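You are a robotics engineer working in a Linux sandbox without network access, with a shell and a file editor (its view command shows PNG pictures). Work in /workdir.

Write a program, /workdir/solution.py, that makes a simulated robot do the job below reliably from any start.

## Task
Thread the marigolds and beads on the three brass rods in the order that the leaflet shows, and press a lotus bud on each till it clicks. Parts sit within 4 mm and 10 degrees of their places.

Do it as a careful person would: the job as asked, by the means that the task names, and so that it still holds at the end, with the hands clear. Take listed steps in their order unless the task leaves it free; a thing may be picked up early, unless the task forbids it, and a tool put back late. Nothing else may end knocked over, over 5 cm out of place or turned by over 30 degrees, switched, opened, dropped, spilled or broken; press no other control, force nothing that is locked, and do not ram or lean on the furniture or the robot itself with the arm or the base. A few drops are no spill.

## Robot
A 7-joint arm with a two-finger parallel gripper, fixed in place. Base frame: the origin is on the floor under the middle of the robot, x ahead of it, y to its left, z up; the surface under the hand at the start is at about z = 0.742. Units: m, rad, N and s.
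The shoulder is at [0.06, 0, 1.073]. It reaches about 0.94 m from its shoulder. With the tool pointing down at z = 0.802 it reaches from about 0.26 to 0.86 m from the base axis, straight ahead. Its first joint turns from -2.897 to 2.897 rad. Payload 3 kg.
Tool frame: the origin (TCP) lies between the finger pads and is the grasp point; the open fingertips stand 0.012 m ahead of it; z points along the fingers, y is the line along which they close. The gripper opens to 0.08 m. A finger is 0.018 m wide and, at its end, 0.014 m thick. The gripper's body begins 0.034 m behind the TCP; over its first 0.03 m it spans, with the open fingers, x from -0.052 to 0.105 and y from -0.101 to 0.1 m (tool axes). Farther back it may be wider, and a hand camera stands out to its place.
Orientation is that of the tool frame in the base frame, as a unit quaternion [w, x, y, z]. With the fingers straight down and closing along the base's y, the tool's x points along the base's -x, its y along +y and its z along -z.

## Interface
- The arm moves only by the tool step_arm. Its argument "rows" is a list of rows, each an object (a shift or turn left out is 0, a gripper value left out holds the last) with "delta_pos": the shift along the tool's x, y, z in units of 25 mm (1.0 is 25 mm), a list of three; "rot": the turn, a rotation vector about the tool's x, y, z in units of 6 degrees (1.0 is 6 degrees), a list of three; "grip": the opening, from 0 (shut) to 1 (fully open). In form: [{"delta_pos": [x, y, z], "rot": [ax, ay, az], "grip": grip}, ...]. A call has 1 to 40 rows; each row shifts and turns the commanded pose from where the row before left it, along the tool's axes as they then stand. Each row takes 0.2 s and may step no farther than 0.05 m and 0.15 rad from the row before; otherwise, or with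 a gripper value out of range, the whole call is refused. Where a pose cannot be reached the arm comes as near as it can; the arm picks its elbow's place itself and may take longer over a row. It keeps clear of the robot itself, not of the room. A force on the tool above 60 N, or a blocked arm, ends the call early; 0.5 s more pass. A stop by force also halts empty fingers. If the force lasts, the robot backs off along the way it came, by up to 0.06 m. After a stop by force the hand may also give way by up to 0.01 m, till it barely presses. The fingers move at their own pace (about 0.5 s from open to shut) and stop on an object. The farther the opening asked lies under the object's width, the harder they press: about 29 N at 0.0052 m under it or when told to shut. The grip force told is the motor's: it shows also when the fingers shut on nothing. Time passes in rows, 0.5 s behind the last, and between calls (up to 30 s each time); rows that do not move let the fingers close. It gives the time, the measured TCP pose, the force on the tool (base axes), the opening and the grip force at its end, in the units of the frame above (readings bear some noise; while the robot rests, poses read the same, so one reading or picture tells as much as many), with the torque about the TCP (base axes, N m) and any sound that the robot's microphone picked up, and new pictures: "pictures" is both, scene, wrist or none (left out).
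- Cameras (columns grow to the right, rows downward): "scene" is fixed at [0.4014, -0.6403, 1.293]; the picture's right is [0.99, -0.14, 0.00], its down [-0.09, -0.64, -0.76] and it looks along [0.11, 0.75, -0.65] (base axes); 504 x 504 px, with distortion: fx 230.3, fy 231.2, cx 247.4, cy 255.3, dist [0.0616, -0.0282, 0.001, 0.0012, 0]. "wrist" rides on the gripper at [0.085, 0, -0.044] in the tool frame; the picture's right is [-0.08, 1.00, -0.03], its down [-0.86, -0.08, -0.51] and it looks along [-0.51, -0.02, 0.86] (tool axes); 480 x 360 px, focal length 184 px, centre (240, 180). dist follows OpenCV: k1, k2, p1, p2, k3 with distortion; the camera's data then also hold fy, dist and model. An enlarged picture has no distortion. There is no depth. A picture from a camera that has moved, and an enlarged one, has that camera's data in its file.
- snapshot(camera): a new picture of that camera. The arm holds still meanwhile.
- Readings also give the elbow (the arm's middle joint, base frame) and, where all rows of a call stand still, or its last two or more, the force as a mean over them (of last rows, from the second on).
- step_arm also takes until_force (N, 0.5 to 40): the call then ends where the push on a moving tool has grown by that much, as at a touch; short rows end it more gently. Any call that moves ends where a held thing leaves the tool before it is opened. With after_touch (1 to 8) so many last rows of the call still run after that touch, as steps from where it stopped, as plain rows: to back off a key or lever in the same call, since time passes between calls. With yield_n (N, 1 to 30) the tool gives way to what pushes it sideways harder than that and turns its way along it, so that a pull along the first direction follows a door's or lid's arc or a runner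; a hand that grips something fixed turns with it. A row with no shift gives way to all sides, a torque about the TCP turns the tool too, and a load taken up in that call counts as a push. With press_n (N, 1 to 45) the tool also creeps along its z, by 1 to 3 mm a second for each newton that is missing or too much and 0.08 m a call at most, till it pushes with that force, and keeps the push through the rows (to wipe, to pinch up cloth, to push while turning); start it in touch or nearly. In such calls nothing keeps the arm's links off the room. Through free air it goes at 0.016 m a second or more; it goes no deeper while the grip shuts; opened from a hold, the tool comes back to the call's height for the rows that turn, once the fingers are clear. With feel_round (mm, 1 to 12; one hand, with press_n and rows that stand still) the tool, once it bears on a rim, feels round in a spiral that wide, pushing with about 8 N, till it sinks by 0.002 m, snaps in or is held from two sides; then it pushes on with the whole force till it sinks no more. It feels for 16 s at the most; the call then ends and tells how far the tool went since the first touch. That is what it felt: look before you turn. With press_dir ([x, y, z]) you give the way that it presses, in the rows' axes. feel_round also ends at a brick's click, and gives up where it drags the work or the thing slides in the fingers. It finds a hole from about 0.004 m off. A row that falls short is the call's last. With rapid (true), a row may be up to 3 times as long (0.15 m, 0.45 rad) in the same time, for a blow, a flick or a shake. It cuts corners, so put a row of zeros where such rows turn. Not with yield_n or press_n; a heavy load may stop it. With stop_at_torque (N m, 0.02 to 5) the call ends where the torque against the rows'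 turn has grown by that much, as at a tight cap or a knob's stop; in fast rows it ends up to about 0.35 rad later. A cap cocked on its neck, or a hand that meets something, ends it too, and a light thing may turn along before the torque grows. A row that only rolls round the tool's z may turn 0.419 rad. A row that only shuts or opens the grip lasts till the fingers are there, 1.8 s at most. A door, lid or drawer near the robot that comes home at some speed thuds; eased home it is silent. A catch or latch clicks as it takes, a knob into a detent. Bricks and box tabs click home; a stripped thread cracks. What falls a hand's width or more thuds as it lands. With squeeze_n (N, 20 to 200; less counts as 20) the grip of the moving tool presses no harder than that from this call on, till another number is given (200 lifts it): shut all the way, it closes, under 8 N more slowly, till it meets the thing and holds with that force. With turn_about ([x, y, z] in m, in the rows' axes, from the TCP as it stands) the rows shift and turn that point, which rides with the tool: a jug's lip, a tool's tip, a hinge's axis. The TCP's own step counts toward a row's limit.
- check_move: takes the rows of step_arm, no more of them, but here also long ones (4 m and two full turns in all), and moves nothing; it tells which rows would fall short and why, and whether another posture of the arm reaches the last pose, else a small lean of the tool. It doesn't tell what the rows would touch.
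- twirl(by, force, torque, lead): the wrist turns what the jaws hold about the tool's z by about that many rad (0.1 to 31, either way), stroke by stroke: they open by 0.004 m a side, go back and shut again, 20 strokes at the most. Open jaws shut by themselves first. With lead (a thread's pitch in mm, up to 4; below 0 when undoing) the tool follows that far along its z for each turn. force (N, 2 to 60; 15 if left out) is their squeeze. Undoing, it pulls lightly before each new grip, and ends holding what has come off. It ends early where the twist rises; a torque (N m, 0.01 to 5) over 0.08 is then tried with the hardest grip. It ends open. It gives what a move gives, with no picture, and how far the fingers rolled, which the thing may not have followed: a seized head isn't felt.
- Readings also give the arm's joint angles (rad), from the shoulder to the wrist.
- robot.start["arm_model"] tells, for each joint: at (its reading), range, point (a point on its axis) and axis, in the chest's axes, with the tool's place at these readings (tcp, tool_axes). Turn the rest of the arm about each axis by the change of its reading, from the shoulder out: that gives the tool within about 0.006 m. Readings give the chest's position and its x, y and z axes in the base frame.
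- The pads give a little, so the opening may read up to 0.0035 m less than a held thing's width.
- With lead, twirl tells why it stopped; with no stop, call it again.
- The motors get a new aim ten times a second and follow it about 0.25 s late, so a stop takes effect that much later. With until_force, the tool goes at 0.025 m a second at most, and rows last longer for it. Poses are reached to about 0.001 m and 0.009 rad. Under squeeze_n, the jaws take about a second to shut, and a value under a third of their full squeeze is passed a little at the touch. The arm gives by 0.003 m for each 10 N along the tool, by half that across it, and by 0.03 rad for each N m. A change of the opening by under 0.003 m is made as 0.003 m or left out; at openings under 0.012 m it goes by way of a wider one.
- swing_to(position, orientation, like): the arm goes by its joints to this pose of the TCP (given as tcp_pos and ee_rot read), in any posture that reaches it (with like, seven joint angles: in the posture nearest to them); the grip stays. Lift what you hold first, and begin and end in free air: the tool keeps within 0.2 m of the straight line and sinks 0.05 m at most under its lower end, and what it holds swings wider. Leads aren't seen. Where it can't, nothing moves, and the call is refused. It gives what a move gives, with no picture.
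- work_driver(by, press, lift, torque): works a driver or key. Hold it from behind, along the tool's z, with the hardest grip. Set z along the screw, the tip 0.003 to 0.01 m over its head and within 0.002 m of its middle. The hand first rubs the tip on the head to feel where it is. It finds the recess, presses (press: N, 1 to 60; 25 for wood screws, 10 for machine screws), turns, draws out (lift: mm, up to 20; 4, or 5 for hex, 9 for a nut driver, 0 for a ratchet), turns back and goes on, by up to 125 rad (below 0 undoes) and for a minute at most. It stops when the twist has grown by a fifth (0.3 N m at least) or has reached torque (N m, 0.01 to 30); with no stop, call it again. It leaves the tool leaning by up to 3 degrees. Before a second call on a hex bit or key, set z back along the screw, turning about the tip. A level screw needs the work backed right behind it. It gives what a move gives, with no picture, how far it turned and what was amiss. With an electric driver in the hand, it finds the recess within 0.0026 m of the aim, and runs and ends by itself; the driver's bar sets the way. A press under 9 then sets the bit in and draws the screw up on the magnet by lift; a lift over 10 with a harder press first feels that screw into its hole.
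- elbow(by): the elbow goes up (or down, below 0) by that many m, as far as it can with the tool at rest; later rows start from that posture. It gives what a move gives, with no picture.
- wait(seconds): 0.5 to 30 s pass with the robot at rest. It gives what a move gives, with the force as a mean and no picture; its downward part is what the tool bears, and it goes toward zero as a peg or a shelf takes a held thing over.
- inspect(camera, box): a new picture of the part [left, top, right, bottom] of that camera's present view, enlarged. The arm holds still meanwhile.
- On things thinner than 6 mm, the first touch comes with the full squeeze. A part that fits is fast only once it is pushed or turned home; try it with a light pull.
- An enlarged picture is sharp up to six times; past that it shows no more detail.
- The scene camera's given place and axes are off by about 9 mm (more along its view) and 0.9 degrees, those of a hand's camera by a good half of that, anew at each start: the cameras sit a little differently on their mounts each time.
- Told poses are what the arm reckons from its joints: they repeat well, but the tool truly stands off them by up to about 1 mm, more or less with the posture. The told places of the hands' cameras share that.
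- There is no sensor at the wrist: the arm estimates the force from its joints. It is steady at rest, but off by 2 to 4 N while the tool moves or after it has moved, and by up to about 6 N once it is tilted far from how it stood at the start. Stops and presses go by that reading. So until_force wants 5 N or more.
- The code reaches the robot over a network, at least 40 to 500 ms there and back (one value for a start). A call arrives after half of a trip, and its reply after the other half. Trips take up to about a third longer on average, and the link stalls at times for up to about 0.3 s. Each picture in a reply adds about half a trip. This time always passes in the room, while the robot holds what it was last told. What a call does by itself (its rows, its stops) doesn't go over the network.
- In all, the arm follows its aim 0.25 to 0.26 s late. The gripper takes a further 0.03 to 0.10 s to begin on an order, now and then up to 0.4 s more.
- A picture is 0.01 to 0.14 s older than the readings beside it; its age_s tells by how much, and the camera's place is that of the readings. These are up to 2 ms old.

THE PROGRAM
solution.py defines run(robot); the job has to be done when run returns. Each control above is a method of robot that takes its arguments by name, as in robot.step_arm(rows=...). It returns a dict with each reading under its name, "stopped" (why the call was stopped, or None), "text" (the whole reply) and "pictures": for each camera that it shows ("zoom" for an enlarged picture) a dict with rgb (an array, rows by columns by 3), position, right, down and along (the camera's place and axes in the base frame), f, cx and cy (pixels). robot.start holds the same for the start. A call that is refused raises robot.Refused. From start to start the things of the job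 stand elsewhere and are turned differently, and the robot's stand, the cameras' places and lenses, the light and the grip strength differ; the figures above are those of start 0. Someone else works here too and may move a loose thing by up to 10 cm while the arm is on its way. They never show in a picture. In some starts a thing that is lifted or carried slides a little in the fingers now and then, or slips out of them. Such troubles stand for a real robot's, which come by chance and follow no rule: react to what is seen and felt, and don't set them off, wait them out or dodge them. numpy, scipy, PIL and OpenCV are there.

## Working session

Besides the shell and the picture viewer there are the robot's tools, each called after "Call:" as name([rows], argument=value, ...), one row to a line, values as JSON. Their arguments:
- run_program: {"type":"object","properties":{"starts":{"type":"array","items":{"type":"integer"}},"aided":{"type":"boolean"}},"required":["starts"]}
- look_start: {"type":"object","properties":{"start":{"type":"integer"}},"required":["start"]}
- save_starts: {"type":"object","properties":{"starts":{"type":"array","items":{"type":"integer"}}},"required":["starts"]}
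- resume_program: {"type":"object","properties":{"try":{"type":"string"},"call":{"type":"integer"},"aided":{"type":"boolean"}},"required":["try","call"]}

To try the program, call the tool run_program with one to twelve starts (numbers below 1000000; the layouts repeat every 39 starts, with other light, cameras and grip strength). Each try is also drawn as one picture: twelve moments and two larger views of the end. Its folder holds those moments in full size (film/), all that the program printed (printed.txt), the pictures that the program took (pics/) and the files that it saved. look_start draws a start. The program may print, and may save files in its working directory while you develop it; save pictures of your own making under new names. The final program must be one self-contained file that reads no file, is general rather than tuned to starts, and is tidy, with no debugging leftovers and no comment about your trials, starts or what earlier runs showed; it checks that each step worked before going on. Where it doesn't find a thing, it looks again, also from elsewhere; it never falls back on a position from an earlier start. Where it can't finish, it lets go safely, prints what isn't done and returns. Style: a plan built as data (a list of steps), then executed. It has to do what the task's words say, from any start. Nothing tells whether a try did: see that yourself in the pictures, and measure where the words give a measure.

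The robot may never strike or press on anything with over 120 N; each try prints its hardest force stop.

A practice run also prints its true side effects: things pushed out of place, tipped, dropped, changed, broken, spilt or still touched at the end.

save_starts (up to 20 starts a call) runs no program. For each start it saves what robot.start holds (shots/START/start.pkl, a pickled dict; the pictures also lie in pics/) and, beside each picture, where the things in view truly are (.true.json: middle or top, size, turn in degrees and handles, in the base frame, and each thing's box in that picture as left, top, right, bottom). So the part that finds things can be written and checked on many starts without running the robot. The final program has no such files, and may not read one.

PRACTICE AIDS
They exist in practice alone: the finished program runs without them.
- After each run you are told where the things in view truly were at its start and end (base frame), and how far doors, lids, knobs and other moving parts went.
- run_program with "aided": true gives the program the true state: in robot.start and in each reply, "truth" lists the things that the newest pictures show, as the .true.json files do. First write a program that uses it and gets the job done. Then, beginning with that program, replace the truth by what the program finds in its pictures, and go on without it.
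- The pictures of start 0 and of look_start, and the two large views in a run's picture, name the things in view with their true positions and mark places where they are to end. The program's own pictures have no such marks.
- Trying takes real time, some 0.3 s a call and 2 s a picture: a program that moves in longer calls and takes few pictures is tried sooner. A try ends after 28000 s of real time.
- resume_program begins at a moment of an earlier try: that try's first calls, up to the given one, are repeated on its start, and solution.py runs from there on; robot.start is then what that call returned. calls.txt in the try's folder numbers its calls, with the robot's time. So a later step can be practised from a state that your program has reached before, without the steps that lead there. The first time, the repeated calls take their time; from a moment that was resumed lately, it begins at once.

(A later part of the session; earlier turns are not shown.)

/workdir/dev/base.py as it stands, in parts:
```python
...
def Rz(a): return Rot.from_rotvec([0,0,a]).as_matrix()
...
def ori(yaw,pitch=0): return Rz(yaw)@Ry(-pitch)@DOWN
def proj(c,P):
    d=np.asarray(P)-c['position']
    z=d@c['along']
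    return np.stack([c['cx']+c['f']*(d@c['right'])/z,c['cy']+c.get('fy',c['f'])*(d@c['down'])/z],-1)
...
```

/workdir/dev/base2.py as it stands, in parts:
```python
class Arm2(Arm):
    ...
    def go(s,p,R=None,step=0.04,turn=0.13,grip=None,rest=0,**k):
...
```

Call:
run_program(starts=[0], aided=true)

```text
start 0: the program ran to its end; ended at 204 s after 167 calls; force stops 2, the hardest at 60 N; side effects: none; picture: runs/007_start0/film.png
truly, at the start (base frame, m): spire plinth middle [0.552, -0.134, 0.845], turned -110.0 degrees; silk marigold middle [0.557, 0.258, 0.77], turned -10.0 degrees; gilt bead middle [0.615, -0.237, 0.751], turned -135.0 degrees; silk marigold middle [0.685, 0.371, 0.762], turned 23.0 degrees; gilt bead middle [0.702, -0.438, 0.751], turned -59.0 degrees; silk marigold middle [0.635, 0.136, 0.77], turned -136.0 degrees; gilt bead middle [0.509, -0.446, 0.759], turned 91.0 degrees; silk marigold middle [0.553, 0.151, 0.77], turned -40.0 degrees; gilt bead middle [0.489, -0.365, 0.759], turned -27.0 degrees; silk marigold middle [0.335, 0.003, 0.762], turned -8.0 degrees; silk marigold middle [0.608, 0.062, 0.77], turned -166.0 degrees; gilt bead middle [0.472, -0.33, 0.759], turned -164.0 degrees; silk marigold middle [0.537, 0.085, 0.77], turned -109.0 degrees; lotus bud middle [0.56, -0.381, 0.778], turned -83.0 degrees; lotus bud middle [0.545, -0.46, 0.778], turned -46.0 degrees; lotus bud middle [0.625, -0.432, 0.758], turned 47.0 degrees
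truly, at the end (base frame, m): spire plinth middle [0.551, -0.137, 0.845], turned -110.0 degrees; silk marigold middle [0.584, -0.05, 0.785], turned -108.0 degrees; gilt bead middle [0.615, -0.237, 0.751], turned -135.0 degrees; silk marigold middle [0.685, 0.371, 0.762], turned 23.0 degrees; gilt bead middle [0.702, -0.438, 0.751], turned -59.0 degrees; silk marigold middle [0.635, 0.136, 0.77], turned -136.0 degrees; gilt bead middle [0.509, -0.446, 0.759], turned 91.0 degrees; silk marigold middle [0.553, 0.151, 0.77], turned -40.0 degrees; gilt bead middle [0.489, -0.365, 0.759], turned -27.0 degrees; silk marigold middle [0.335, 0.003, 0.762], turned -8.0 degrees; silk marigold middle [0.608, 0.062, 0.77], turned -166.0 degrees; gilt bead middle [0.472, -0.33, 0.759], turned -164.0 degrees; silk marigold middle [0.537, 0.085, 0.77], turned -109.0 degrees; lotus bud middle [0.56, -0.381, 0.778], turned -83.0 degrees; lotus bud middle [0.519, -0.226, 0.888], turned 30.0 degrees; lotus bud middle [0.625, -0.432, 0.758], turned 47.0 degrees
2, -0.3, 0.3] 0.0299 28.9 155.5 []
   truth [0.517, -0.224, 0.889] [ 1.3 -0.3  1.5] 1 [0.55, -0.136, 0.845] -111.0
OFF [0, -0.0015]
z 0.8904 err [0.  0.1 3.8] stopped in row 11 [1.0, -1.6, 0.1] 0.0299 28.7 160.5 []
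   truth [0.518, -0.226, 0.889] [ 0.9 -0.6  1.4] 1 [0.55, -0.137, 0.845] -110.0
OFF [0.003, 0]
z 0.9009 err [ 0.5  0.2 14.3] stopped in row 6: [0.8, -1.1, 0.4] 0.0299 28.8 164.6 []
   truth [0.515, -0.228, 0.899] [ 1.3 -1.   1.9] 1 [0.55, -0.137, 0.845] -110.0
OFF [-0.003, 0]
z 0.8907 err [-0.8 -0.8  4.1] stopped in row 11 [0.3, -0.9, 1.9] 0.0299 29.1 169.4 []
   truth [0.518, -0.225, 0.889] [ 1.6 -0.1  1.7] 1 [0.551, -0.137, 0.845] -110.0
OFF [0, 0.003]
z 0.8907 err [ 0.6 -0.3  4.1] stopped in row 11 [0.5, -0.6, 1.2] 0.0299 29.0 174.4 []
   truth [0.516, -0.224, 0.889] [ 1.9 -0.3  1.7] 1 [0.55, -0.136, 0.845] -111.0
OFF [0, -0.003]
z 0.9010 err [-0.5  0.5 14.4] stopped in row 6: [-0.3, -0.8, 1.0] 0.0299 28.7 178.5 []
   truth [0.518, -0.227, 0.9] [ 1.2 -0.5  1. ] 1 [0.55, -0.136, 0.845] -111.0
OFF [0, 0]
z 0.8907 err [0.3 0.1 4.1] stopped in row 11 [1.0, 0.4, 0.1] 0.0299 29.1 183.2 []
   truth [0.517, -0.225, 0.889] [ 1.3 -0.5  1.7] 1 [0.55, -0.136, 0.845] -111.0
z 0.8905 err [0.2 0.1 1.3]  [0.0, 0.3, 3.7] 0.0299 28.6 184.5 []
z 0.8905 err [0.3 0.1 2.8]  [-0.8, 0.7, 6.0] 0.0299 29.4 185.6 []
z 0.8904 err [0.4 0.1 4.2]  [-1.6, 1.0, 8.3] 0.0299 29.0 186.8 []
z 0.8903 err [ 0.5 -0.1  5.6]  [0.0, 0.8, 12.1] 0.0299 29.1 188.0 []
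z 0.8902 err [ 0.5 -0.1  7. ]  [-0.9, 1.4, 14.3] 0.0299 29.5 189.2 []
z 0.8892 err [0.4 0.2 7.5]  [-1.8, 2.9, 18.8] 0.0299 28.9 190.4 ['heard: snap']
z 0.8892 err [ 0.8 -0.2  9. ]  [-1.6, 3.7, 20.4] 0.0299 28.4 191.6 []
z 0.8893 err [ 1.  -0.3 10.6]  [-3.3, 2.4, 24.5] 0.0299 28.9 192.7 []
z 0.8893 err [ 1.5 -0.6 12.1]  [-2.1, 2.6, 25.7] 0.0299 29.0 193.9 []
z 0.8891 err [ 1.6 -0.4 13.4]  [-3.4, 3.3, 30.2] 0.0299 29.2 195.1 []
z 0.8883 err [ 1.7 -0.6 14.1]  [-3.7, 2.8, 30.2] 0.0299 29.2 196.3 []
z 0.8866 err [ 2.2 -0.6 13.9]  [-3.7, 2.1, 29.8] 0.0307 29.0 197.5 []
z 0.8865 err [ 2.4 -0.7 15.3]  [-4.8, 2.6, 31.9] 0.0307 29.7 198.6 []
z 0.8865 err [ 2.4 -0.7 16.8]  [-3.8, 2.9, 35.7] 0.0307 28.7 199.8 []
   truth [0.519, -0.226, 0.888] [ 1.8 -0.6 -1.5] 0 [0.551, -0.137, 0.845] -110.0
z 0.8866 err [ 0.1 -0.1  0.1]  [0.2, -1.6, 0.4] 0.0696 0.2 202.5 []
   truth [0.519, -0.226, 0.888] [ 1.9 -0.4 -1.4] 0 [0.551, -0.137, 0.845] -110.0
z 1.0304 err [-1.  -0.7  0.4]  [1.2, -0.1, -0.9] 0.0696 0.0 204.0 []
```

```bash
cd /workdir; R=$(ls -d runs/*|tail -1); cut -c1-230 $R/printed.txt | sed 's/  */ /g' | grep . | tr '\n' '|' | sed 's/OFF/\nOFF/g'
```

```text
z 0.7722 err [-0.2 -0.2 -0.3] [1.3, -0.4, 0.8] 0.0447 16.7 7.7 []| truth [0.558, 0.258, 0.77] [-1.2 -0.4 2.2] 0 [0.552, -0.134, 0.845] -110.0|
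OFF [0, 0]|z 0.8810 err [ 0.3 0.1 -0.1] [-0.1, -0.2, -0.4] 0.0447 16.6 18.1 []| truth [0.584, -0.047, 0.879] [-1.3 0.3 2. ] 0 [0.552, -0.134, 0.845] -110.0|
OFF [0.0015, 0]|z 0.8815 err [0.1 0.2 0.4] [-0.4, -0.5, -0.1] 0.0444 16.4 23.4 []| truth [0.583, -0.045, 0.88] [-0.7 0. 1.5] 0 [0.552, -0.134, 0.845] -110.0|
OFF [-0.0015, 0]|z 0.8815 err [0.1 0.5 0.4] [1.4, -0.9, -0.5] 0.0444 17.1 28.7 []| truth [0.584, -0.048, 0.88] [-1.3 0.1 1.5] 0 [0.551, -0.135, 0.845] -110.0|
OFF [0, 0.0015]|z 0.8816 err [0.2 0.4 0.5] [0.8, 0.0, -0.6] 0.0447 16.2 34.0 []| truth [0.584, -0.047, 0.88] [-1. 0. 1.6] 0 [0.551, -0.135, 0.845] -110.0|
OFF [0, -0.0015]|z 0.8818 err [0.6 0.3 0.7] [1.3, -0.4, -0.8] 0.0444 16.2 39.3 []| truth [0.582, -0.048, 0.88] [-1.2 0.4 1.8] 0 [0.55, -0.136, 0.845] -110.0|
OFF [0.003, 0]|z 0.8824 err [0.5 0. 1.3] [1.6, 0.4, 0.3] 0.0444 16.7 44.6 []| truth [0.581, -0.046, 0.881] [-1. -0.1 1.4] 0 [0.55, -0.136, 0.845] -110.0|
OFF [-0.003, 0]|z 0.8935 err [ 0.1 1.1 12.4] stopped in row 8: [1.3, -0.2, -1.4] 0.0444 16.2 49.2 []| truth [0.583, -0.051, 0.892] [-1.5 0.6 1.5] 0 [0.55, -0.136, 0.845] -110.0|
OFF [0, 0.003]|z 0.8816 err [-0.5 -0.9 0.5] [0.6, -1.9, 2.0] 0.0444 16.5 53.9 []| truth [0.584, -0.049, 0.88] [-1.1 0.2 1.6] 0 [0.551, -0.136, 0.845] -110.0|
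OFF [0, -0.003]|z 0.8946 err [ 0.6 -1.3 13.5] stopped in row 7: [1.7, -1.1, 0.3] 0.0447 16.4 58.4 []| truth [0.58, -0.051, 0.893] [-1. -0.1 1.6] 0 [0.551, -0.136, 0.845] -110.0|
OFF [0, 0]|z 0.8814 err [-0.2 0.2 0.3] [1.8, -2.2, 0.6] 0.0444 16.5 63.1 []| truth [0.582, -0.049, 0.88] [-1.3 -0.3 1.4] 0 [0.55, -0.136, 0.845] -110.0|z 0.8518 err [-0.4 0.4 0.2] [0.6, 0.0, 0.1] 0.0444 16.7 65.4 []| truth [0.582, -0.049, 0.85] [-1.5 -0.1 1.8] 0 [0.55, -0.136, 0.845] -110.0|z 0.8519 err [-0.4 0.4 0.3] [0.3, -0.1, 0.3] 0.0696 0.1 67.2 []|z 1.0305 err [-0.5 0.3 0.5] [1.4, -0.9, -0.2] 0.0696 0.1 69.1 []|z 0.7932 err [-2.4 0.4 1.7] stopped in row 6: [1.5, -0.3, -0.2] 0.0447 0.1 74.2 []|z 0.7779 err [ 1.2 -1.9 21.4] stopped in row 4: [0.4, 0.7, 0.5] 0.0447 0.0 75.7 []|z 0.7793 err [ 0.1 -0.7 1.4] [1.1, -1.5, 1.0] 0.0 2.8 78.8 []| truth [0.702, -0.438, 0.751] [ 3.3 -0.3 28.3] 0 [0.55, -0.136, 0.845] -110.0|
OFF [0, 0]|z 0.9594 err [ 1.6 1.4 13.4] stopped in row 5: [0.8, -0.5, 0.5] 0.0 3.1 86.5 []|
OFF [0.0015, 0]|z 0.9593 err [ 0.9 0.5 13.3] stopped in row 6: [1.0, -1.8, 0.7] 0.0 2.9 90.3 []|
OFF [-0.0015, 0]|z 0.9595 err [-0.1 0.1 13.5] stopped in row 6: [-0.3, -0.6, 0.6] 0.0 2.4 94.0 []|
OFF [0, 0.0015]|z 0.9594 err [ 0.1 -0.4 13.4] stopped in row 6: [0.2, -0.7, -0.1] 0.0 2.9 97.7 []|
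OFF [0, -0.0015]|z 0.9596 err [ 0.1 -0.3 13.6] stopped in row 7: [1.7, -0.9, -0.6] 0.0 2.7 101.8 []|
OFF [0.003, 0]|z 0.9593 err [-0.5 0.9 13.3] stopped in row 6: [0.4, -0.6, 1.0] 0.0 3.4 105.6 []|
OFF [-0.003, 0]|z 0.9596 err [ 0. -0.4 13.6] stopped in row 6: [1.5, 0.9, 0.8] 0.0 2.6 109.2 []|
OFF [0, 0.003]|z 0.9593 err [ 0.1 -0.5 13.3] stopped in row 6: [1.0, -1.0, 1.0] 0.0 2.6 112.8 []|
OFF [0, -0.003]|z 0.9594 err [ 0. 0.7 13.4] stopped in row 6: [1.6, -0.5, 1.2] 0.0 2.7 116.5 []|
OFF [0, 0]|z 0.9594 err [-0.3 0.1 13.4] stopped in row 7: [1.7, -1.6, 1.3] 0.0 2.8 120.3 []|z 0.9594 err [-0.2 0.1 34.9] stopped in row 2: [2.0, -1.8, 1.2] 0.0 2.7 121.5 []|z 0.9595 err [0. 0. 0.1] [2.0, -1.8, 0.6] 0.0699 0.2 123.6 []|z 1.0304 err [-0.2 0.3 0.4] [0.6, 0.7, -0.1] 0.0699 0.1 124.7 []|z 0.7794 err [ 0.1 -0.7 1.4] [1.4, -1.2, -0.2] 0.0299 29.2 132.7 []| truth [0.544, -0.461, 0.778] [ 0.6 -1. 1.4] 0 [0.551, -0.137, 0.845] -110.0|
OFF [0, 0]|z 0.9001 err [-0.1 -0.6 13.5] stopped in row 7: [0.3, -0.3, 0.1] 0.0299 29.1 141.6 []| truth [0.518, -0.227, 0.899] [ 1.2 -1. 1.1] 0 [0.551, -0.137, 0.845] -110.0|
OFF [0.0015, 0]|z 0.9003 err [ 0.4 -0.2 13.7] stopped in row 7: [1.7, -0.7, -0.5] 0.0299 28.6 145.4 []| truth [0.517, -0.227, 0.899] [ 1.1 -0.4 1.3] 1 [0.551, -0.137, 0.845] -110.0|
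OFF [-0.0015, 0]|z 0.8907 err [-0.4 -0.7 4.1] stopped in row 11 [-0.4, -1.4, 0.6] 0.0299 29.2 150.3 []| truth [0.519, -0.226, 0.889] [ 1. -0.9 1.7] 1 [0.551, -0.137, 0.845] -110.0|
OFF [0, 0.0015]|z 0.8905 err [0.3 0.7 3.9] stopped in row 11 [2.2, -0.3, 0.3] 0.0299 28.9 155.5 []| truth [0.517, -0.224, 0.889] [ 1.3 -0.3 1.5] 1 [0.55, -0.136, 0.845] -111.0|
OFF [0, -0.0015]|z 0.8904 err [0. 0.1 3.8] stopped in row 11 [1.0, -1.6, 0.1] 0.0299 28.7 160.5 []| truth [0.518, -0.226, 0.889] [ 0.9 -0.6 1.4] 1 [0.55, -0.137, 0.845] -110.0|
OFF [0.003, 0]|z 0.9009 err [ 0.5 0.2 14.3] stopped in row 6: [0.8, -1.1, 0.4] 0.0299 28.8 164.6 []| truth [0.515, -0.228, 0.899] [ 1.3 -1. 1.9] 1 [0.55, -0.137, 0.845] -110.0|
OFF [-0.003, 0]|z 0.8907 err [-0.8 -0.8 4.1] stopped in row 11 [0.3, -0.9, 1.9] 0.0299 29.1 169.4 []| truth [0.518, -0.225, 0.889] [ 1.6 -0.1 1.7] 1 [0.551, -0.137, 0.845] -110.0|
OFF [0, 0.003]|z 0.8907 err [ 0.6 -0.3 4.1] stopped in row 11 [0.5, -0.6, 1.2] 0.0299 29.0 174.4 []| truth [0.516, -0.224, 0.889] [ 1.9 -0.3 1.7] 1 [0.55, -0.136, 0.845] -111.0|
OFF [0, -0.003]|z 0.9010 err [-0.5 0.5 14.4] stopped in row 6: [-0.3, -0.8, 1.0] 0.0299 28.7 178.5 []| truth [0.518, -0.227, 0.9] [ 1.2 -0.5 1. ] 1 [0.55, -0.136, 0.845] -111.0|
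OFF [0, 0]|z 0.8907 err [0.3 0.1 4.1] stopped in row 11 [1.0, 0.4, 0.1] 0.0299 29.1 183.2 []| truth [0.517, -0.225, 0.889] [ 1.3 -0.5 1.7] 1 [0.55, -0.136, 0.845] -111.0|z 0.8905 err [0.2 0.1 1.3] [0.0, 0.3, 3.7] 0.0299 28.6 184.5 []|z 0.8905 err [0.3 0.1 2.8] [-0.8, 0.7, 6.0] 0.0299 29.4 185.6 []|z 0.8904 err [0.4 0.1 4.2] [-1.6, 1.0, 8.3] 0.0299 29.0 186.8 []|z 0.8903 err [ 0.5 -0.1 5.6] [0.0, 0.8, 12.1] 0.0299 29.1 188.0 []|z 0.8902 err [ 0.5 -0.1 7. ] [-0.9, 1.4, 14.3] 0.0299 29.5 189.2 []|z 0.8892 err [0.4 0.2 7.5] [-1.8, 2.9, 18.8] 0.0299 28.9 190.4 ['heard: snap']|z 0.8892 err [ 0.8 -0.2 9. ] [-1.6, 3.7, 20.4] 0.0299 28.4 191.6 []|z 0.8893 err [ 1. -0.3 10.6] [-3.3, 2.4, 24.5] 0.0299 28.9 192.7 []|z 0.8893 err [ 1.5 -0.6 12.1] [-2.1, 2.6, 25.7] 0.0299 29.0 193.9 []|z 0.8891 err [ 1.6 -0.4 13.4] [-3.4, 3.3, 30.2] 0.0299 29.2 195.1 []|z 0.8883 err [ 1.7 -0.6 14.1] [-3.7, 2.8, 30.2] 0.0299 29.2 196.3 []|z 0.8866 err [ 2.2 -0.6 13.9] [-3.7, 2.1, 29.8] 0.0307 29.0 197.5 []|z 0.8865 err [ 2.4 -0.7 15.3] [-4.8, 2.6, 31.9] 0.0307 29.7 198.6 []|z 0.8865 err [ 2.4 -0.7 16.8] [-3.8, 2.9, 35.7] 0.0307 28.7 199.8 []| truth [0.519, -0.226, 0.888] [ 1.8 -0.6 -1.5] 0 [0.551, -0.137, 0.845] -110.0|z 0.8866 err [ 0.1 -0.1 0.1] [0.2, -1.6, 0.4] 0.0696 0.2 202.5 []| truth [0.519, -0.226, 0.888] [ 1.9 -0.4 -1.4] 0 [0.551, -0.137, 0.845] -110.0|z 1.0304 err [-1. -0.7 0.4] [1.2, -0.1, -0.9] 0.0696 0.0 204.0 []|
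```

```bash
cd /workdir; cat > dev/e5.py <<'E'
def run(robot):
    a=Arm2(robot); rng=np.random.default_rng(0)
    import builtins; pr=builtins.print; builtins.print=lambda *a,**k:None
    T=list(robot.start['truth'])
    def add(o):
        for t in o['truth']:
            if not any(t['name']==u['name'] and np.linalg.norm(np.subtract(t['centre'],u['centre']))<0.005 for u in T): T.append(t)
        return o
    pl=T[0]; Z=np.array([0,0,1.]); B=np.array([.06,0,0])
    c=np.array(pl['centre'])*[1,1,0]; yaw=np.radians(pl['yaw']+90); z0=pl['foot_top_z'][0]; s=pl['size'][0]/0.26
    l=Rz(yaw)[:,1]; az=np.arctan2(c[1],c[0]-.06); f=Rz(az)[:,0]
    tips=[c+[0,0,z0+s*h]+l*k*0.0875*s for k,h in((1,.123),(0,.191),(-1,.123))]
    D=[('start',robot.start,robot.start['pictures']['wrist'],None)]
    def view(tag,p,R):
        o=add(a.go(p,R,step=0.048,turn=0.145,pictures='wrist')); D.append((tag,o,o['pictures']['wrist'],None)); return o['pictures']['wrist']
    def zoom(tag,w,P,rad,info=None):
        u=proj(w,P)
        if (P-w['position'])@w['along']<0 or (abs(u-[240,180])>[232,172]).any(): return
        h=max(30,w['f']*rad/((P-w['position'])@w['along']))
        z=add(a.zoom('wrist',w,P,h)); D.append((tag,a.o,z['pictures']['zoom'],info)); return z
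    a0=np.arctan2(a.p[1],a.p[0]-.06)
    view('over',B+Rz(a0)@[.45,0,1.18],ori(a0,-.12))
    for dy,pt,dz,back in((-1,0,.26,0),(0,.3,.30,.06),(0,-.45,.26,.05),(1,0,.26,0)):
        w=view('cal',c+Z*(.742+dz)-back*f,ori(az+dy,pt))
        for k in range(3): zoom('tip',w,tips[k]-0.01*Z,0.025,k)
        if pt>0:
            zoom('leaf',w,c+0.3*Rz(yaw)[:,0]+Z*.85,0.2)
            lf=[t for t in T if 'leaflet' in t['name']]
            if lf:
                t=lf[0]; R=Rz(np.radians(t['yaw']+90))
                zoom('final',w,np.array(t['centre'])+R@[-.045,.09,-.085]*s,0.06)
    azs=az+np.radians([45,15,-15,-45])
    for k,b in enumerate(azs):
        w=view('sweep',B+Rz(b)@[.49,0,1.12],ori(b,-.12))
        for t in list(T):
            if t['name'] in('silk marigold','gilt bead','lotus bud'):
                p=np.array(t['centre'])
                if np.argmin(abs(azs-np.arctan2(p[1],p[0]-.06)))==k: zoom('part',w,p+rng.normal(0,.003,3),0.04,t)
    pickle.dump((T,D),open('D.pkl','wb'))
    builtins.print=pr
E
cat dev/base.py dev/base2.py dev/e5.py > solution.py; df -h /workdir | tail -1
```

```text
/dev/vda        252G  1.7G   80G   3% /
```

Call:
run_program(starts=[0,1,2,3,4,6,11,14,17,19,21,26], aided=true)

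```text
start 0: the program ran to its end; ended at 24 s after 37 calls; force stops 0; side effects: none; picture: runs/008_start0/film.png
truly, at the start (base frame, m): spire plinth middle [0.552, -0.134, 0.845], turned -110.0 degrees; silk marigold middle [0.557, 0.258, 0.77], turned -10.0 degrees; gilt bead middle [0.615, -0.237, 0.751], turned -135.0 degrees; silk marigold middle [0.685, 0.371, 0.762], turned 23.0 degrees; gilt bead middle [0.702, -0.438, 0.751], turned -59.0 degrees; silk marigold middle [0.635, 0.136, 0.77], turned -136.0 degrees; gilt bead middle [0.509, -0.446, 0.759], turned 91.0 degrees; silk marigold middle [0.553, 0.151, 0.77], turned -40.0 degrees; gilt bead middle [0.489, -0.365, 0.759], turned -27.0 degrees; silk marigold middle [0.335, 0.003, 0.762], turned -8.0 degrees; silk marigold middle [0.608, 0.062, 0.77], turned -166.0 degrees; gilt bead middle [0.472, -0.33, 0.759], turned -164.0 degrees; silk marigold middle [0.537, 0.085, 0.77], turned -109.0 degrees; lotus bud middle [0.56, -0.381, 0.778], turned -83.0 degrees; lotus bud middle [0.545, -0.46, 0.778], turned -46.0 degrees; lotus bud middle [0.625, -0.432, 0.758], turned 47.0 degrees
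truly, at the end (base frame, m): spire plinth middle [0.552, -0.134, 0.845], turned -110.0 degrees; silk marigold middle [0.557, 0.258, 0.77], turned -10.0 degrees; gilt bead middle [0.615, -0.237, 0.751], turned -135.0 degrees; silk marigold middle [0.685, 0.371, 0.762], turned 23.0 degrees; gilt bead middle [0.702, -0.438, 0.751], turned -59.0 degrees; silk marigold middle [0.635, 0.136, 0.77], turned -136.0 degrees; gilt bead middle [0.509, -0.446, 0.759], turned 91.0 degrees; silk marigold middle [0.553, 0.151, 0.77], turned -40.0 degrees; gilt bead middle [0.489, -0.365, 0.759], turned -27.0 degrees; silk marigold middle [0.335, 0.003, 0.762], turned -8.0 degrees; silk marigold middle [0.608, 0.062, 0.77], turned -166.0 degrees; gilt bead middle [0.472, -0.33, 0.759], turned -164.0 degrees; silk marigold middle [0.537, 0.085, 0.77], turned -109.0 degrees; lotus bud middle [0.56, -0.381, 0.778], turned -83.0 degrees; lotus bud middle [0.545, -0.46, 0.778], turned -46.0 degrees; lotus bud middle [0.625, -0.432, 0.758], turned 47.0 degrees

start 1: the program ran to its end; ended at 33 s after 37 calls; force stops 0; side effects: none; picture: runs/008_start1/film.png
truly, at the start (base frame, m): spire plinth middle [0.647, 0.294, 0.83], turned -42.0 degrees; silk marigold middle [0.503, 0.566, 0.761], turned -133.0 degrees; gilt bead middle [0.797, 0.224, 0.743], turned -126.0 degrees; silk marigold middle [0.567, 0.646, 0.753], turned -5.0 degrees; gilt bead middle [0.848, 0.085, 0.743], turned 20.0 degrees; silk marigold middle [0.537, 0.433, 0.761], turned 123.0 degrees; gilt bead middle [0.76, -0.019, 0.751], turned 19.0 degrees; silk marigold middle [0.465, 0.474, 0.761], turned 107.0 degrees; gilt bead middle [0.743, 0.045, 0.751], turned -3.0 degrees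; silk marigold middle [0.331, 0.506, 0.753], turned 160.0 degrees; silk marigold middle [0.568, 0.525, 0.761], turned 80.0 degrees; gilt bead middle [0.766, 0.285, 0.743], turned 25.0 degrees; silk marigold middle [0.629, 0.576, 0.753], turned -2.0 degrees; lotus bud middle [0.78, 0.081, 0.768], turned 175.0 degrees; lotus bud middle [0.812, 0.008, 0.768], turned -137.0 degrees; lotus bud middle [0.588, 0.101, 0.75], turned -88.0 degrees
truly, at the end (base frame, m): spire plinth middle [0.647, 0.294, 0.83], turned -42.0 degrees; silk marigold middle [0.503, 0.566, 0.761], turned -133.0 degrees; gilt bead middle [0.797, 0.224, 0.743], turned -126.0 degrees; silk marigold middle [0.567, 0.646, 0.753], turned -5.0 degrees; gilt bead middle [0.848, 0.085, 0.743], turned 20.0 degrees; silk marigold middle [0.537, 0.433, 0.761], turned 123.0 degrees; gilt bead middle [0.76, -0.019, 0.751], turned 19.0 degrees; silk marigold middle [0.465, 0.474, 0.761], turned 107.0 degrees; gilt bead middle [0.743, 0.045, 0.751], turned -3.0 degrees; silk marigold middle [0.331, 0.506, 0.753], turned 160.0 degrees; silk marigold middle [0.568, 0.525, 0.761], turned 80.0 degrees; gilt bead middle [0.766, 0.285, 0.743], turned 25.0 degrees; silk marigold middle [0.629, 0.576, 0.753], turned -2.0 degrees; lotus bud middle [0.78, 0.081, 0.768], turned 175.0 degrees; lotus bud middle [0.812, 0.008, 0.768], turned -137.0 degrees; lotus bud middle [0.588, 0.101, 0.75], turned -88.0 degrees

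start 2: the program ran to its end; ended at 33 s after 37 calls; force stops 0; side effects: none; picture: runs/008_start2/film.png
truly, at the start (base frame, m): spire plinth middle [0.448, 0.418, 0.843], turned -34.0 degrees; silk marigold middle [0.279, 0.523, 0.774], turned -69.0 degrees; gilt bead middle [0.563, 0.17, 0.756], turned 115.0 degrees; silk marigold middle [0.031, 0.49, 0.766], turned 16.0 degrees; gilt bead middle [0.877, 0.336, 0.756], turned 88.0 degrees; silk marigold middle [0.334, 0.564, 0.774], turned 121.0 degrees; gilt bead middle [0.709, 0.209, 0.765], turned -106.0 degrees; silk marigold middle [0.132, 0.678, 0.774], turned 51.0 degrees; gilt bead middle [0.666, 0.253, 0.765], turned 39.0 degrees; silk marigold middle [0.256, 0.636, 0.774], turned 136.0 degrees; silk marigold middle [0.204, 0.565, 0.774], turned 139.0 degrees; gilt bead middle [0.672, 0.137, 0.756], turned 150.0 degrees; silk marigold middle [0.263, 0.733, 0.766], turned -100.0 degrees; lotus bud middle [0.678, 0.295, 0.781], turned -150.0 degrees; lotus bud middle [0.717, 0.27, 0.781], turned 88.0 degrees; lotus bud middle [0.632, 0.452, 0.763], turned 141.0 degrees
truly, at the end (base frame, m): spire plinth middle [0.448, 0.418, 0.843], turned -34.0 degrees; silk marigold middle [0.279, 0.523, 0.774], turned -69.0 degrees; gilt bead middle [0.563, 0.17, 0.756], turned 115.0 degrees; silk marigold middle [0.031, 0.49, 0.766], turned 16.0 degrees; gilt bead middle [0.877, 0.336, 0.756], turned 88.0 degrees; silk marigold middle [0.334, 0.564, 0.774], turned 121.0 degrees; gilt bead middle [0.709, 0.209, 0.765], turned -106.0 degrees; silk marigold middle [0.132, 0.678, 0.774], turned 51.0 degrees; gilt bead middle [0.666, 0.253, 0.765], turned 39.0 degrees; silk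 marigold middle [0.256, 0.636, 0.774], turned 136.0 degrees; silk marigold middle [0.204, 0.565, 0.774], turned 139.0 degrees; gilt bead middle [0.672, 0.137, 0.756], turned 150.0 degrees; silk marigold middle [0.263, 0.733, 0.766], turned -100.0 degrees; lotus bud middle [0.678, 0.295, 0.781], turned -150.0 degrees; lotus bud middle [0.717, 0.27, 0.781], turned 88.0 degrees; lotus bud middle [0.632, 0.452, 0.763], turned 141.0 degrees

start 3: the program ran to its end; ended at 22 s after 37 calls; force stops 0; side effects: none; picture: runs/008_start3/film.png
truly, at the start (base frame, m): spire plinth middle [0.521, -0.018, 0.849], turned -95.0 degrees; silk marigold middle [0.56, 0.241, 0.776], turned 71.0 degrees; gilt bead middle [0.681, -0.14, 0.757], turned -125.0 degrees; silk marigold middle [0.65, 0.029, 0.767], turned -31.0 degrees; gilt bead middle [0.426, -0.143, 0.757], turned 173.0 degrees; silk marigold middle [0.544, 0.165, 0.776], turned -13.0 degrees; gilt bead middle [0.486, -0.324, 0.764], turned 140.0 degrees; silk marigold middle [0.458, 0.183, 0.776], turned -45.0 degrees; gilt bead middle [0.503, -0.235, 0.764], turned -16.0 degrees; silk marigold middle [0.492, 0.367, 0.776], turned -131.0 degrees; silk marigold middle [0.469, 0.299, 0.776], turned 103.0 degrees; gilt bead middle [0.591, -0.215, 0.764], turned 133.0 degrees; silk marigold middle [0.673, 0.165, 0.767], turned -135.0 degrees; lotus bud middle [0.541, -0.278, 0.782], turned 153.0 degrees; lotus bud middle [0.574, -0.315, 0.782], turned 142.0 degrees; lotus bud middle [0.36, -0.134, 0.763], turned -50.0 degrees
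truly, at the end (base frame, m): spire plinth middle [0.521, -0.018, 0.849], turned -95.0 degrees; silk marigold middle [0.56, 0.241, 0.776], turned 71.0 degrees; gilt bead middle [0.681, -0.14, 0.757], turned -125.0 degrees; silk marigold middle [0.65, 0.029, 0.767], turned -31.0 degrees; gilt bead middle [0.426, -0.143, 0.757], turned 173.0 degrees; silk marigold middle [0.544, 0.165, 0.776], turned -13.0 degrees; gilt bead middle [0.486, -0.324, 0.764], turned 140.0 degrees; silk marigold middle [0.458, 0.183, 0.776], turned -45.0 degrees; gilt bead middle [0.503, -0.235, 0.764], turned -16.0 degrees; silk marigold middle [0.492, 0.367, 0.776], turned -131.0 degrees; silk marigold middle [0.469, 0.299, 0.776], turned 103.0 degrees; gilt bead middle [0.591, -0.215, 0.764], turned 133.0 degrees; lotus bud middle [0.541, -0.278, 0.782], turned 153.0 degrees; lotus bud middle [0.574, -0.315, 0.782], turned 142.0 degrees; lotus bud middle [0.36, -0.134, 0.763], turned -50.0 degrees; bead board middle [0.532, -0.295, 0.752], turned -107.0 degrees

start 4: the program ran to its end; ended at 27 s after 38 calls; force stops 0; side effects: none; picture: runs/008_start4/film.png
truly, at the start (base frame, m): spire plinth middle [0.581, 0.296, 0.834], turned -52.0 degrees; silk marigold middle [0.464, 0.587, 0.76], turned -166.0 degrees; gilt bead middle [0.87, -0.097, 0.74], turned 87.0 degrees; silk marigold middle [0.257, 0.723, 0.751], turned 81.0 degrees; gilt bead middle [0.654, 0.033, 0.74], turned -66.0 degrees; silk marigold middle [0.375, 0.523, 0.76], turned -82.0 degrees; gilt bead middle [0.796, 0.096, 0.748], turned 23.0 degrees; silk marigold middle [0.427, 0.456, 0.76], turned 60.0 degrees; gilt bead middle [0.75, 0.121, 0.748], turned -100.0 degrees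; silk marigold middle [0.375, 0.724, 0.76], turned -29.0 degrees; silk marigold middle [0.51, 0.479, 0.76], turned 16.0 degrees; gilt bead middle [0.889, 0.159, 0.74], turned 131.0 degrees; silk marigold middle [0.442, 0.65, 0.76], turned -106.0 degrees; lotus bud middle [0.814, 0.165, 0.766], turned -172.0 degrees; lotus bud middle [0.843, 0.089, 0.766], turned 110.0 degrees; lotus bud middle [0.824, 0.005, 0.755], turned -36.0 degrees
truly, at the end (base frame, m): spire plinth middle [0.581, 0.296, 0.834], turned -52.0 degrees; silk marigold middle [0.464, 0.587, 0.76], turned -166.0 degrees; gilt bead middle [0.87, -0.097, 0.74], turned 87.0 degrees; silk marigold middle [0.257, 0.723, 0.751], turned 81.0 degrees; gilt bead middle [0.654, 0.033, 0.74], turned -66.0 degrees; silk marigold middle [0.375, 0.523, 0.76], turned -82.0 degrees; gilt bead middle [0.796, 0.096, 0.748], turned 23.0 degrees; silk marigold middle [0.427, 0.456, 0.76], turned 60.0 degrees; gilt bead middle [0.75, 0.121, 0.748], turned -100.0 degrees; silk marigold middle [0.375, 0.724, 0.76], turned -29.0 degrees; silk marigold middle [0.51, 0.479, 0.76], turned 16.0 degrees; gilt bead middle [0.889, 0.159, 0.74], turned 131.0 degrees; silk marigold middle [0.442, 0.65, 0.76], turned -106.0 degrees; lotus bud middle [0.814, 0.165, 0.766], turned -172.0 degrees; lotus bud middle [0.843, 0.089, 0.766], turned 110.0 degrees; lotus bud middle [0.824, 0.005, 0.755], turned -36.0 degrees

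start 6: the program ran to its end; ended at 23 s after 37 calls; force stops 0; side effects: none; picture: runs/008_start6/film.png
truly, at the start (base frame, m): spire plinth middle [0.514, -0.246, 0.85], turned -106.0 degrees; silk marigold middle [0.537, 0.05, 0.774], turned 175.0 degrees; gilt bead middle [0.548, -0.638, 0.756], turned -115.0 degrees; silk marigold middle [0.656, 0.203, 0.774], turned 25.0 degrees; gilt bead middle [0.613, -0.479, 0.756], turned -100.0 degrees; silk marigold middle [0.628, 0.046, 0.774], turned 178.0 degrees; gilt bead middle [0.447, -0.528, 0.764], turned 90.0 degrees; silk marigold middle [0.511, -0.041, 0.774], turned -157.0 degrees; gilt bead middle [0.422, -0.48, 0.764], turned -61.0 degrees; silk marigold middle [0.407, -0.009, 0.767], turned -28.0 degrees; silk marigold middle [0.575, -0.064, 0.774], turned -33.0 degrees; gilt bead middle [0.399, -0.324, 0.756], turned 152.0 degrees; silk marigold middle [0.459, 0.239, 0.767], turned 75.0 degrees; lotus bud middle [0.491, -0.473, 0.783], turned -52.0 degrees; lotus bud middle [0.473, -0.561, 0.783], turned -168.0 degrees; lotus bud middle [0.502, -0.72, 0.763], turned -173.0 degrees
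truly, at the end (base frame, m): spire plinth middle [0.514, -0.246, 0.85], turned -106.0 degrees; gilt bead middle [0.548, -0.638, 0.756], turned -115.0 degrees; gilt bead middle [0.613, -0.479, 0.756], turned -100.0 degrees; gilt bead middle [0.447, -0.528, 0.764], turned 90.0 degrees; gilt bead middle [0.422, -0.48, 0.764], turned -61.0 degrees; gilt bead middle [0.399, -0.324, 0.756], turned 152.0 degrees; lotus bud middle [0.491, -0.473, 0.783], turned -52.0 degrees; lotus bud middle [0.473, -0.561, 0.783], turned -168.0 degrees; lotus bud middle [0.502, -0.72, 0.763], turned -173.0 degrees

start 11: the program ran to its end; ended at 24 s after 36 calls; force stops 0; side effects: none; picture: runs/008_start11/film.png
truly, at the start (base frame, m): spire plinth middle [0.363, -0.426, 0.829], turned -124.0 degrees; silk marigold middle [0.485, -0.299, 0.764], turned 125.0 degrees; gilt bead middle [0.184, -0.413, 0.746], turned -37.0 degrees; silk marigold middle [0.42, -0.048, 0.755], turned -134.0 degrees; gilt bead middle [0.219, -0.527, 0.754], turned 37.0 degrees; silk marigold middle [0.522, -0.231, 0.764], turned 170.0 degrees; gilt bead middle [0.122, -0.622, 0.754], turned -93.0 degrees; silk marigold middle [0.582, -0.324, 0.764], turned 141.0 degrees; gilt bead middle [0.177, -0.578, 0.754], turned 141.0 degrees; silk marigold middle [0.257, -0.215, 0.755], turned -175.0 degrees; silk marigold middle [0.586, -0.264, 0.764], turned 173.0 degrees; gilt bead middle [0.225, -0.432, 0.746], turned 66.0 degrees; silk marigold middle [0.708, -0.329, 0.755], turned -113.0 degrees; lotus bud middle [0.204, -0.607, 0.77], turned -171.0 degrees; lotus bud middle [0.165, -0.647, 0.77], turned -140.0 degrees; lotus bud middle [0.182, -0.818, 0.752], turned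 -52.0 degrees
truly, at the end (base frame, m): spire plinth middle [0.363, -0.426, 0.829], turned -124.0 degrees; silk marigold middle [0.485, -0.299, 0.764], turned 125.0 degrees; gilt bead middle [0.184, -0.413, 0.746], turned -37.0 degrees; silk marigold middle [0.42, -0.048, 0.755], turned -134.0 degrees; gilt bead middle [0.219, -0.527, 0.754], turned 37.0 degrees; silk marigold middle [0.522, -0.231, 0.764], turned 170.0 degrees; gilt bead middle [0.122, -0.622, 0.754], turned -93.0 degrees; silk marigold middle [0.582, -0.324, 0.764], turned 141.0 degrees; gilt bead middle [0.177, -0.578, 0.754], turned 141.0 degrees; silk marigold middle [0.257, -0.215, 0.755], turned -175.0 degrees; silk marigold middle [0.586, -0.264, 0.764], turned 173.0 degrees; gilt bead middle [0.225, -0.432, 0.746], turned 66.0 degrees; silk marigold middle [0.708, -0.329, 0.755], turned -113.0 degrees; lotus bud middle [0.204, -0.607, 0.77], turned -171.0 degrees; lotus bud middle [0.165, -0.647, 0.77], turned -140.0 degrees; lotus bud middle [0.182, -0.818, 0.752], turned -52.0 degrees

start 14: the program ran to its end; ended at 24 s after 37 calls; force stops 0; side effects: none; picture: runs/008_start14/film.png
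truly, at the start (base frame, m): spire plinth middle [0.63, 0.314, 0.842], turned -67.0 degrees; silk marigold middle [0.405, 0.53, 0.771], turned 65.0 degrees; gilt bead middle [0.885, 0.27, 0.754], turned -156.0 degrees; silk marigold middle [0.612, 0.552, 0.764], turned -136.0 degrees; gilt bead middle [0.937, 0.022, 0.754], turned -107.0 degrees; silk marigold middle [0.491, 0.455, 0.771], turned 168.0 degrees; gilt bead middle [0.813, 0.087, 0.762], turned -119.0 degrees; silk marigold middle [0.471, 0.567, 0.771], turned -40.0 degrees; gilt bead middle [0.774, 0.138, 0.762], turned -135.0 degrees; silk marigold middle [0.399, 0.251, 0.764], turned -79.0 degrees; silk marigold middle [0.56, 0.514, 0.771], turned 126.0 degrees; gilt bead middle [0.7, 0.356, 0.754], turned 115.0 degrees; silk marigold middle [0.244, 0.494, 0.764], turned -34.0 degrees; lotus bud middle [0.813, 0.157, 0.779], turned -105.0 degrees; lotus bud middle [0.86, 0.121, 0.779], turned -87.0 degrees; lotus bud middle [0.805, 0.3, 0.76], turned 120.0 degrees
truly, at the end (base frame, m): spire plinth middle [0.63, 0.314, 0.842], turned -67.0 degrees; silk marigold middle [0.405, 0.53, 0.771], turned 65.0 degrees; gilt bead middle [0.885, 0.27, 0.754], turned -156.0 degrees; silk marigold middle [0.612, 0.552, 0.764], turned -136.0 degrees; gilt bead middle [0.937, 0.022, 0.754], turned -107.0 degrees; silk marigold middle [0.491, 0.455, 0.771], turned 168.0 degrees; gilt bead middle [0.813, 0.087, 0.762], turned -119.0 degrees; silk marigold middle [0.471, 0.567, 0.771], turned -40.0 degrees; gilt bead middle [0.774, 0.138, 0.762], turned -135.0 degrees; silk marigold middle [0.399, 0.251, 0.764], turned -79.0 degrees; silk marigold middle [0.56, 0.514, 0.771], turned 126.0 degrees; gilt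 bead middle [0.7, 0.356, 0.754], turned 115.0 degrees; silk marigold middle [0.244, 0.494, 0.764], turned -34.0 degrees; lotus bud middle [0.813, 0.157, 0.779], turned -105.0 degrees; lotus bud middle [0.86, 0.121, 0.779], turned -87.0 degrees; lotus bud middle [0.805, 0.3, 0.76], turned 120.0 degrees

start 17: the program ran to its end; ended at 28 s after 37 calls; force stops 0; side effects: none; picture: runs/008_start17/film.png
truly, at the start (base frame, m): spire plinth middle [0.512, 0.337, 0.831], turned -53.0 degrees; silk marigold middle [0.396, 0.522, 0.762], turned 128.0 degrees; gilt bead middle [0.633, 0.391, 0.744], turned 38.0 degrees; silk marigold middle [0.228, 0.782, 0.754], turned 118.0 degrees; gilt bead middle [0.589, 0.094, 0.744], turned -84.0 degrees; silk marigold middle [0.347, 0.587, 0.762], turned 168.0 degrees; gilt bead middle [0.684, 0.119, 0.752], turned -57.0 degrees; silk marigold middle [0.386, 0.454, 0.762], turned 113.0 degrees; gilt bead middle [0.667, 0.199, 0.752], turned -136.0 degrees; silk marigold middle [0.044, 0.597, 0.754], turned -77.0 degrees; silk marigold middle [0.315, 0.531, 0.762], turned 107.0 degrees; gilt bead middle [0.712, 0.375, 0.744], turned -119.0 degrees; silk marigold middle [0.437, 0.646, 0.754], turned 39.0 degrees; lotus bud middle [0.727, 0.208, 0.768], turned 5.0 degrees; lotus bud middle [0.751, 0.132, 0.768], turned -69.0 degrees; lotus bud middle [0.902, 0.157, 0.751], turned 166.0 degrees
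truly, at the end (base frame, m): spire plinth middle [0.512, 0.337, 0.831], turned -53.0 degrees; silk marigold middle [0.396, 0.522, 0.762], turned 128.0 degrees; gilt bead middle [0.633, 0.391, 0.744], turned 38.0 degrees; silk marigold middle [0.228, 0.782, 0.754], turned 118.0 degrees; gilt bead middle [0.589, 0.094, 0.744], turned -84.0 degrees; silk marigold middle [0.347, 0.587, 0.762], turned 168.0 degrees; gilt bead middle [0.684, 0.119, 0.752], turned -57.0 degrees; silk marigold middle [0.386, 0.454, 0.762], turned 113.0 degrees; gilt bead middle [0.667, 0.199, 0.752], turned -136.0 degrees; silk marigold middle [0.044, 0.597, 0.754], turned -77.0 degrees; silk marigold middle [0.315, 0.531, 0.762], turned 107.0 degrees; gilt bead middle [0.712, 0.375, 0.744], turned -119.0 degrees; silk marigold middle [0.437, 0.646, 0.754], turned 39.0 degrees; lotus bud middle [0.727, 0.208, 0.768], turned 5.0 degrees; lotus bud middle [0.751, 0.132, 0.768], turned -69.0 degrees; lotus bud middle [0.902, 0.157, 0.751], turned 166.0 degrees

start 19: the program ran to its end; ended at 34 s after 37 calls; force stops 0; side effects: none; picture: runs/008_start19/film.png
truly, at the start (base frame, m): spire plinth middle [0.672, 0.097, 0.82], turned -54.0 degrees; silk marigold middle [0.639, 0.294, 0.756], turned 124.0 degrees; gilt bead middle [0.793, -0.316, 0.739], turned 62.0 degrees; silk marigold middle [0.568, 0.548, 0.756], turned -53.0 degrees; gilt bead middle [0.888, -0.147, 0.739], turned 106.0 degrees; silk marigold middle [0.587, 0.366, 0.756], turned 13.0 degrees; gilt bead middle [0.708, -0.188, 0.747], turned 37.0 degrees; silk marigold middle [0.662, 0.401, 0.756], turned -7.0 degrees; gilt bead middle [0.695, -0.147, 0.747], turned 37.0 degrees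; silk marigold middle [0.46, 0.592, 0.748], turned -154.0 degrees; silk marigold middle [0.705, 0.361, 0.756], turned 161.0 degrees; gilt bead middle [0.835, 0.012, 0.739], turned -38.0 degrees; silk marigold middle [0.775, 0.148, 0.748], turned -104.0 degrees; lotus bud middle [0.775, -0.115, 0.763], turned 151.0 degrees; lotus bud middle [0.78, -0.186, 0.763], turned -105.0 degrees; lotus bud middle [0.575, -0.071, 0.745], turned -114.0 degrees
truly, at the end (base frame, m): spire plinth middle [0.672, 0.097, 0.82], turned -54.0 degrees; gilt bead middle [0.793, -0.316, 0.739], turned 62.0 degrees; gilt bead middle [0.888, -0.147, 0.739], turned 106.0 degrees; gilt bead middle [0.708, -0.188, 0.747], turned 37.0 degrees; gilt bead middle [0.695, -0.147, 0.747], turned 37.0 degrees; gilt bead middle [0.835, 0.012, 0.739], turned -38.0 degrees; silk marigold middle [0.775, 0.148, 0.748], turned -104.0 degrees; lotus bud middle [0.775, -0.115, 0.763], turned 151.0 degrees; lotus bud middle [0.78, -0.186, 0.763], turned -105.0 degrees; lotus bud middle [0.575, -0.071, 0.745], turned -114.0 degrees

start 21: the program ran to its end; ended at 38 s after 37 calls; force stops 0; side effects: none; picture: runs/008_start21/film.png
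truly, at the start (base frame, m): spire plinth middle [0.606, 0.088, 0.829], turned -63.0 degrees; silk marigold middle [0.602, 0.296, 0.762], turned -15.0 degrees; gilt bead middle [0.604, -0.114, 0.752], turned -45.0 degrees; silk marigold middle [0.755, 0.545, 0.754], turned 61.0 degrees; gilt bead middle [0.857, -0.257, 0.744], turned 52.0 degrees; silk marigold middle [0.694, 0.305, 0.762], turned 160.0 degrees; gilt bead middle [0.662, -0.2, 0.752], turned -51.0 degrees; silk marigold middle [0.546, 0.359, 0.762], turned -49.0 degrees; gilt bead middle [0.662, -0.158, 0.752], turned -126.0 degrees; silk marigold middle [0.375, 0.457, 0.754], turned 145.0 degrees; silk marigold middle [0.623, 0.472, 0.762], turned -177.0 degrees; gilt bead middle [0.731, 0.007, 0.744], turned -107.0 degrees; silk marigold middle [0.654, 0.375, 0.762], turned 64.0 degrees; lotus bud middle [0.705, -0.109, 0.769], turned 73.0 degrees; lotus bud middle [0.711, -0.189, 0.769], turned 52.0 degrees; lotus bud middle [0.785, 0.061, 0.751], turned 143.0 degrees
truly, at the end (base frame, m): spire plinth middle [0.606, 0.088, 0.829], turned -63.0 degrees; silk marigold middle [0.602, 0.296, 0.762], turned -15.0 degrees; gilt bead middle [0.604, -0.114, 0.752], turned -45.0 degrees; silk marigold middle [0.755, 0.545, 0.754], turned 61.0 degrees; gilt bead middle [0.857, -0.257, 0.744], turned 52.0 degrees; silk marigold middle [0.694, 0.305, 0.762], turned 160.0 degrees; gilt bead middle [0.662, -0.2, 0.752], turned -51.0 degrees; silk marigold middle [0.546, 0.359, 0.762], turned -49.0 degrees; gilt bead middle [0.662, -0.158, 0.752], turned -126.0 degrees; silk marigold middle [0.375, 0.457, 0.754], turned 145.0 degrees; silk marigold middle [0.623, 0.472, 0.762], turned -177.0 degrees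; gilt bead middle [0.731, 0.007, 0.744], turned -107.0 degrees; silk marigold middle [0.654, 0.375, 0.762], turned 64.0 degrees; lotus bud middle [0.705, -0.109, 0.769], turned 73.0 degrees; lotus bud middle [0.711, -0.189, 0.769], turned 52.0 degrees; lotus bud middle [0.785, 0.061, 0.751], turned 143.0 degrees

start 26: the program ran to its end; ended at 26 s after 37 calls; force stops 0; side effects: none; picture: runs/008_start26/film.png
truly, at the start (base frame, m): spire plinth middle [0.396, 0.49, 0.822], turned -34.0 degrees; silk marigold middle [0.154, 0.763, 0.757], turned -158.0 degrees; gilt bead middle [0.588, 0.245, 0.74], turned 119.0 degrees; silk marigold middle [0.227, 0.711, 0.757], turned 71.0 degrees; gilt bead middle [0.797, 0.468, 0.74], turned -177.0 degrees; silk marigold middle [0.162, 0.633, 0.757], turned -104.0 degrees; gilt bead middle [0.69, 0.333, 0.748], turned -131.0 degrees; silk marigold middle [0.266, 0.591, 0.757], turned -18.0 degrees; gilt bead middle [0.609, 0.348, 0.748], turned 33.0 degrees; silk marigold middle [0.162, 0.845, 0.749], turned -66.0 degrees; silk marigold middle [0.296, 0.647, 0.757], turned -109.0 degrees; gilt bead middle [0.736, 0.512, 0.74], turned -52.0 degrees; silk marigold middle [0.439, 0.644, 0.749], turned 112.0 degrees; lotus bud middle [0.666, 0.385, 0.764], turned -3.0 degrees; lotus bud middle [0.711, 0.384, 0.764], turned -119.0 degrees; lotus bud middle [0.561, 0.388, 0.754], turned 14.0 degrees
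truly, at the end (base frame, m): spire plinth middle [0.396, 0.49, 0.822], turned -34.0 degrees; silk marigold middle [0.154, 0.763, 0.757], turned -158.0 degrees; gilt bead middle [0.588, 0.245, 0.74], turned 119.0 degrees; silk marigold middle [0.227, 0.711, 0.757], turned 71.0 degrees; gilt bead middle [0.797, 0.468, 0.74], turned -177.0 degrees; silk marigold middle [0.162, 0.633, 0.757], turned -104.0 degrees; gilt bead middle [0.69, 0.333, 0.748], turned -131.0 degrees; silk marigold middle [0.266, 0.591, 0.757], turned -18.0 degrees; gilt bead middle [0.609, 0.348, 0.748], turned 33.0 degrees; silk marigold middle [0.162, 0.845, 0.749], turned -66.0 degrees; silk marigold middle [0.296, 0.647, 0.757], turned -109.0 degrees; gilt bead middle [0.736, 0.512, 0.74], turned -52.0 degrees; silk marigold middle [0.439, 0.644, 0.749], turned 112.0 degrees; lotus bud middle [0.666, 0.385, 0.764], turned -3.0 degrees; lotus bud middle [0.711, 0.384, 0.764], turned -119.0 degrees; lotus bud middle [0.561, 0.388, 0.754], turned 14.0 degrees
```

```bash
cd /workdir; python3 -c "
import pickle,glob,numpy as np
from PIL import Image
rows=[]
for f in sorted(glob.glob('runs/008*/D.pkl')):
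    T,D=pickle.load(open(f,'rb'))
    s=T[0]['size'][0]/.26
    print(f,round(s,3),len(D),[(t['name'][-12:],np.round(np.array(t['size'])/s,3).tolist(),t['tilt']) for t in T[16:] if 'board' not in t['name']])
    rows.append(np.hstack([d[2]['rgb'] for d in D if d[0] in('over','cal','sweep')][i] ) if 0 else np.hstack([[d[2]['rgb'] for d in D if d[0] in('over','cal','sweep')][i] for i in (0,2,5,8)]))
Image.fromarray(np.vstack(rows[1:6])).save('view/a.png')"
```

```text
runs/008_start0/D.pkl 1.069 38 []
runs/008_start1/D.pkl 0.992 38 []
runs/008_start11/D.pkl 0.954 37 []
runs/008_start14/D.pkl 1.008 38 []
runs/008_start17/D.pkl 0.988 38 []
runs/008_start19/D.pkl 0.931 38 []
runs/008_start2/D.pkl 0.996 38 []
runs/008_start21/D.pkl 0.969 38 []
runs/008_start26/D.pkl 0.946 38 []
runs/008_start3/D.pkl 1.05 38 []
runs/008_start4/D.pkl 1.069 39 [('pire leaflet', [0.393, 0.181, 0.248], 0)]
runs/008_start6/D.pkl 1.081 38 []
```

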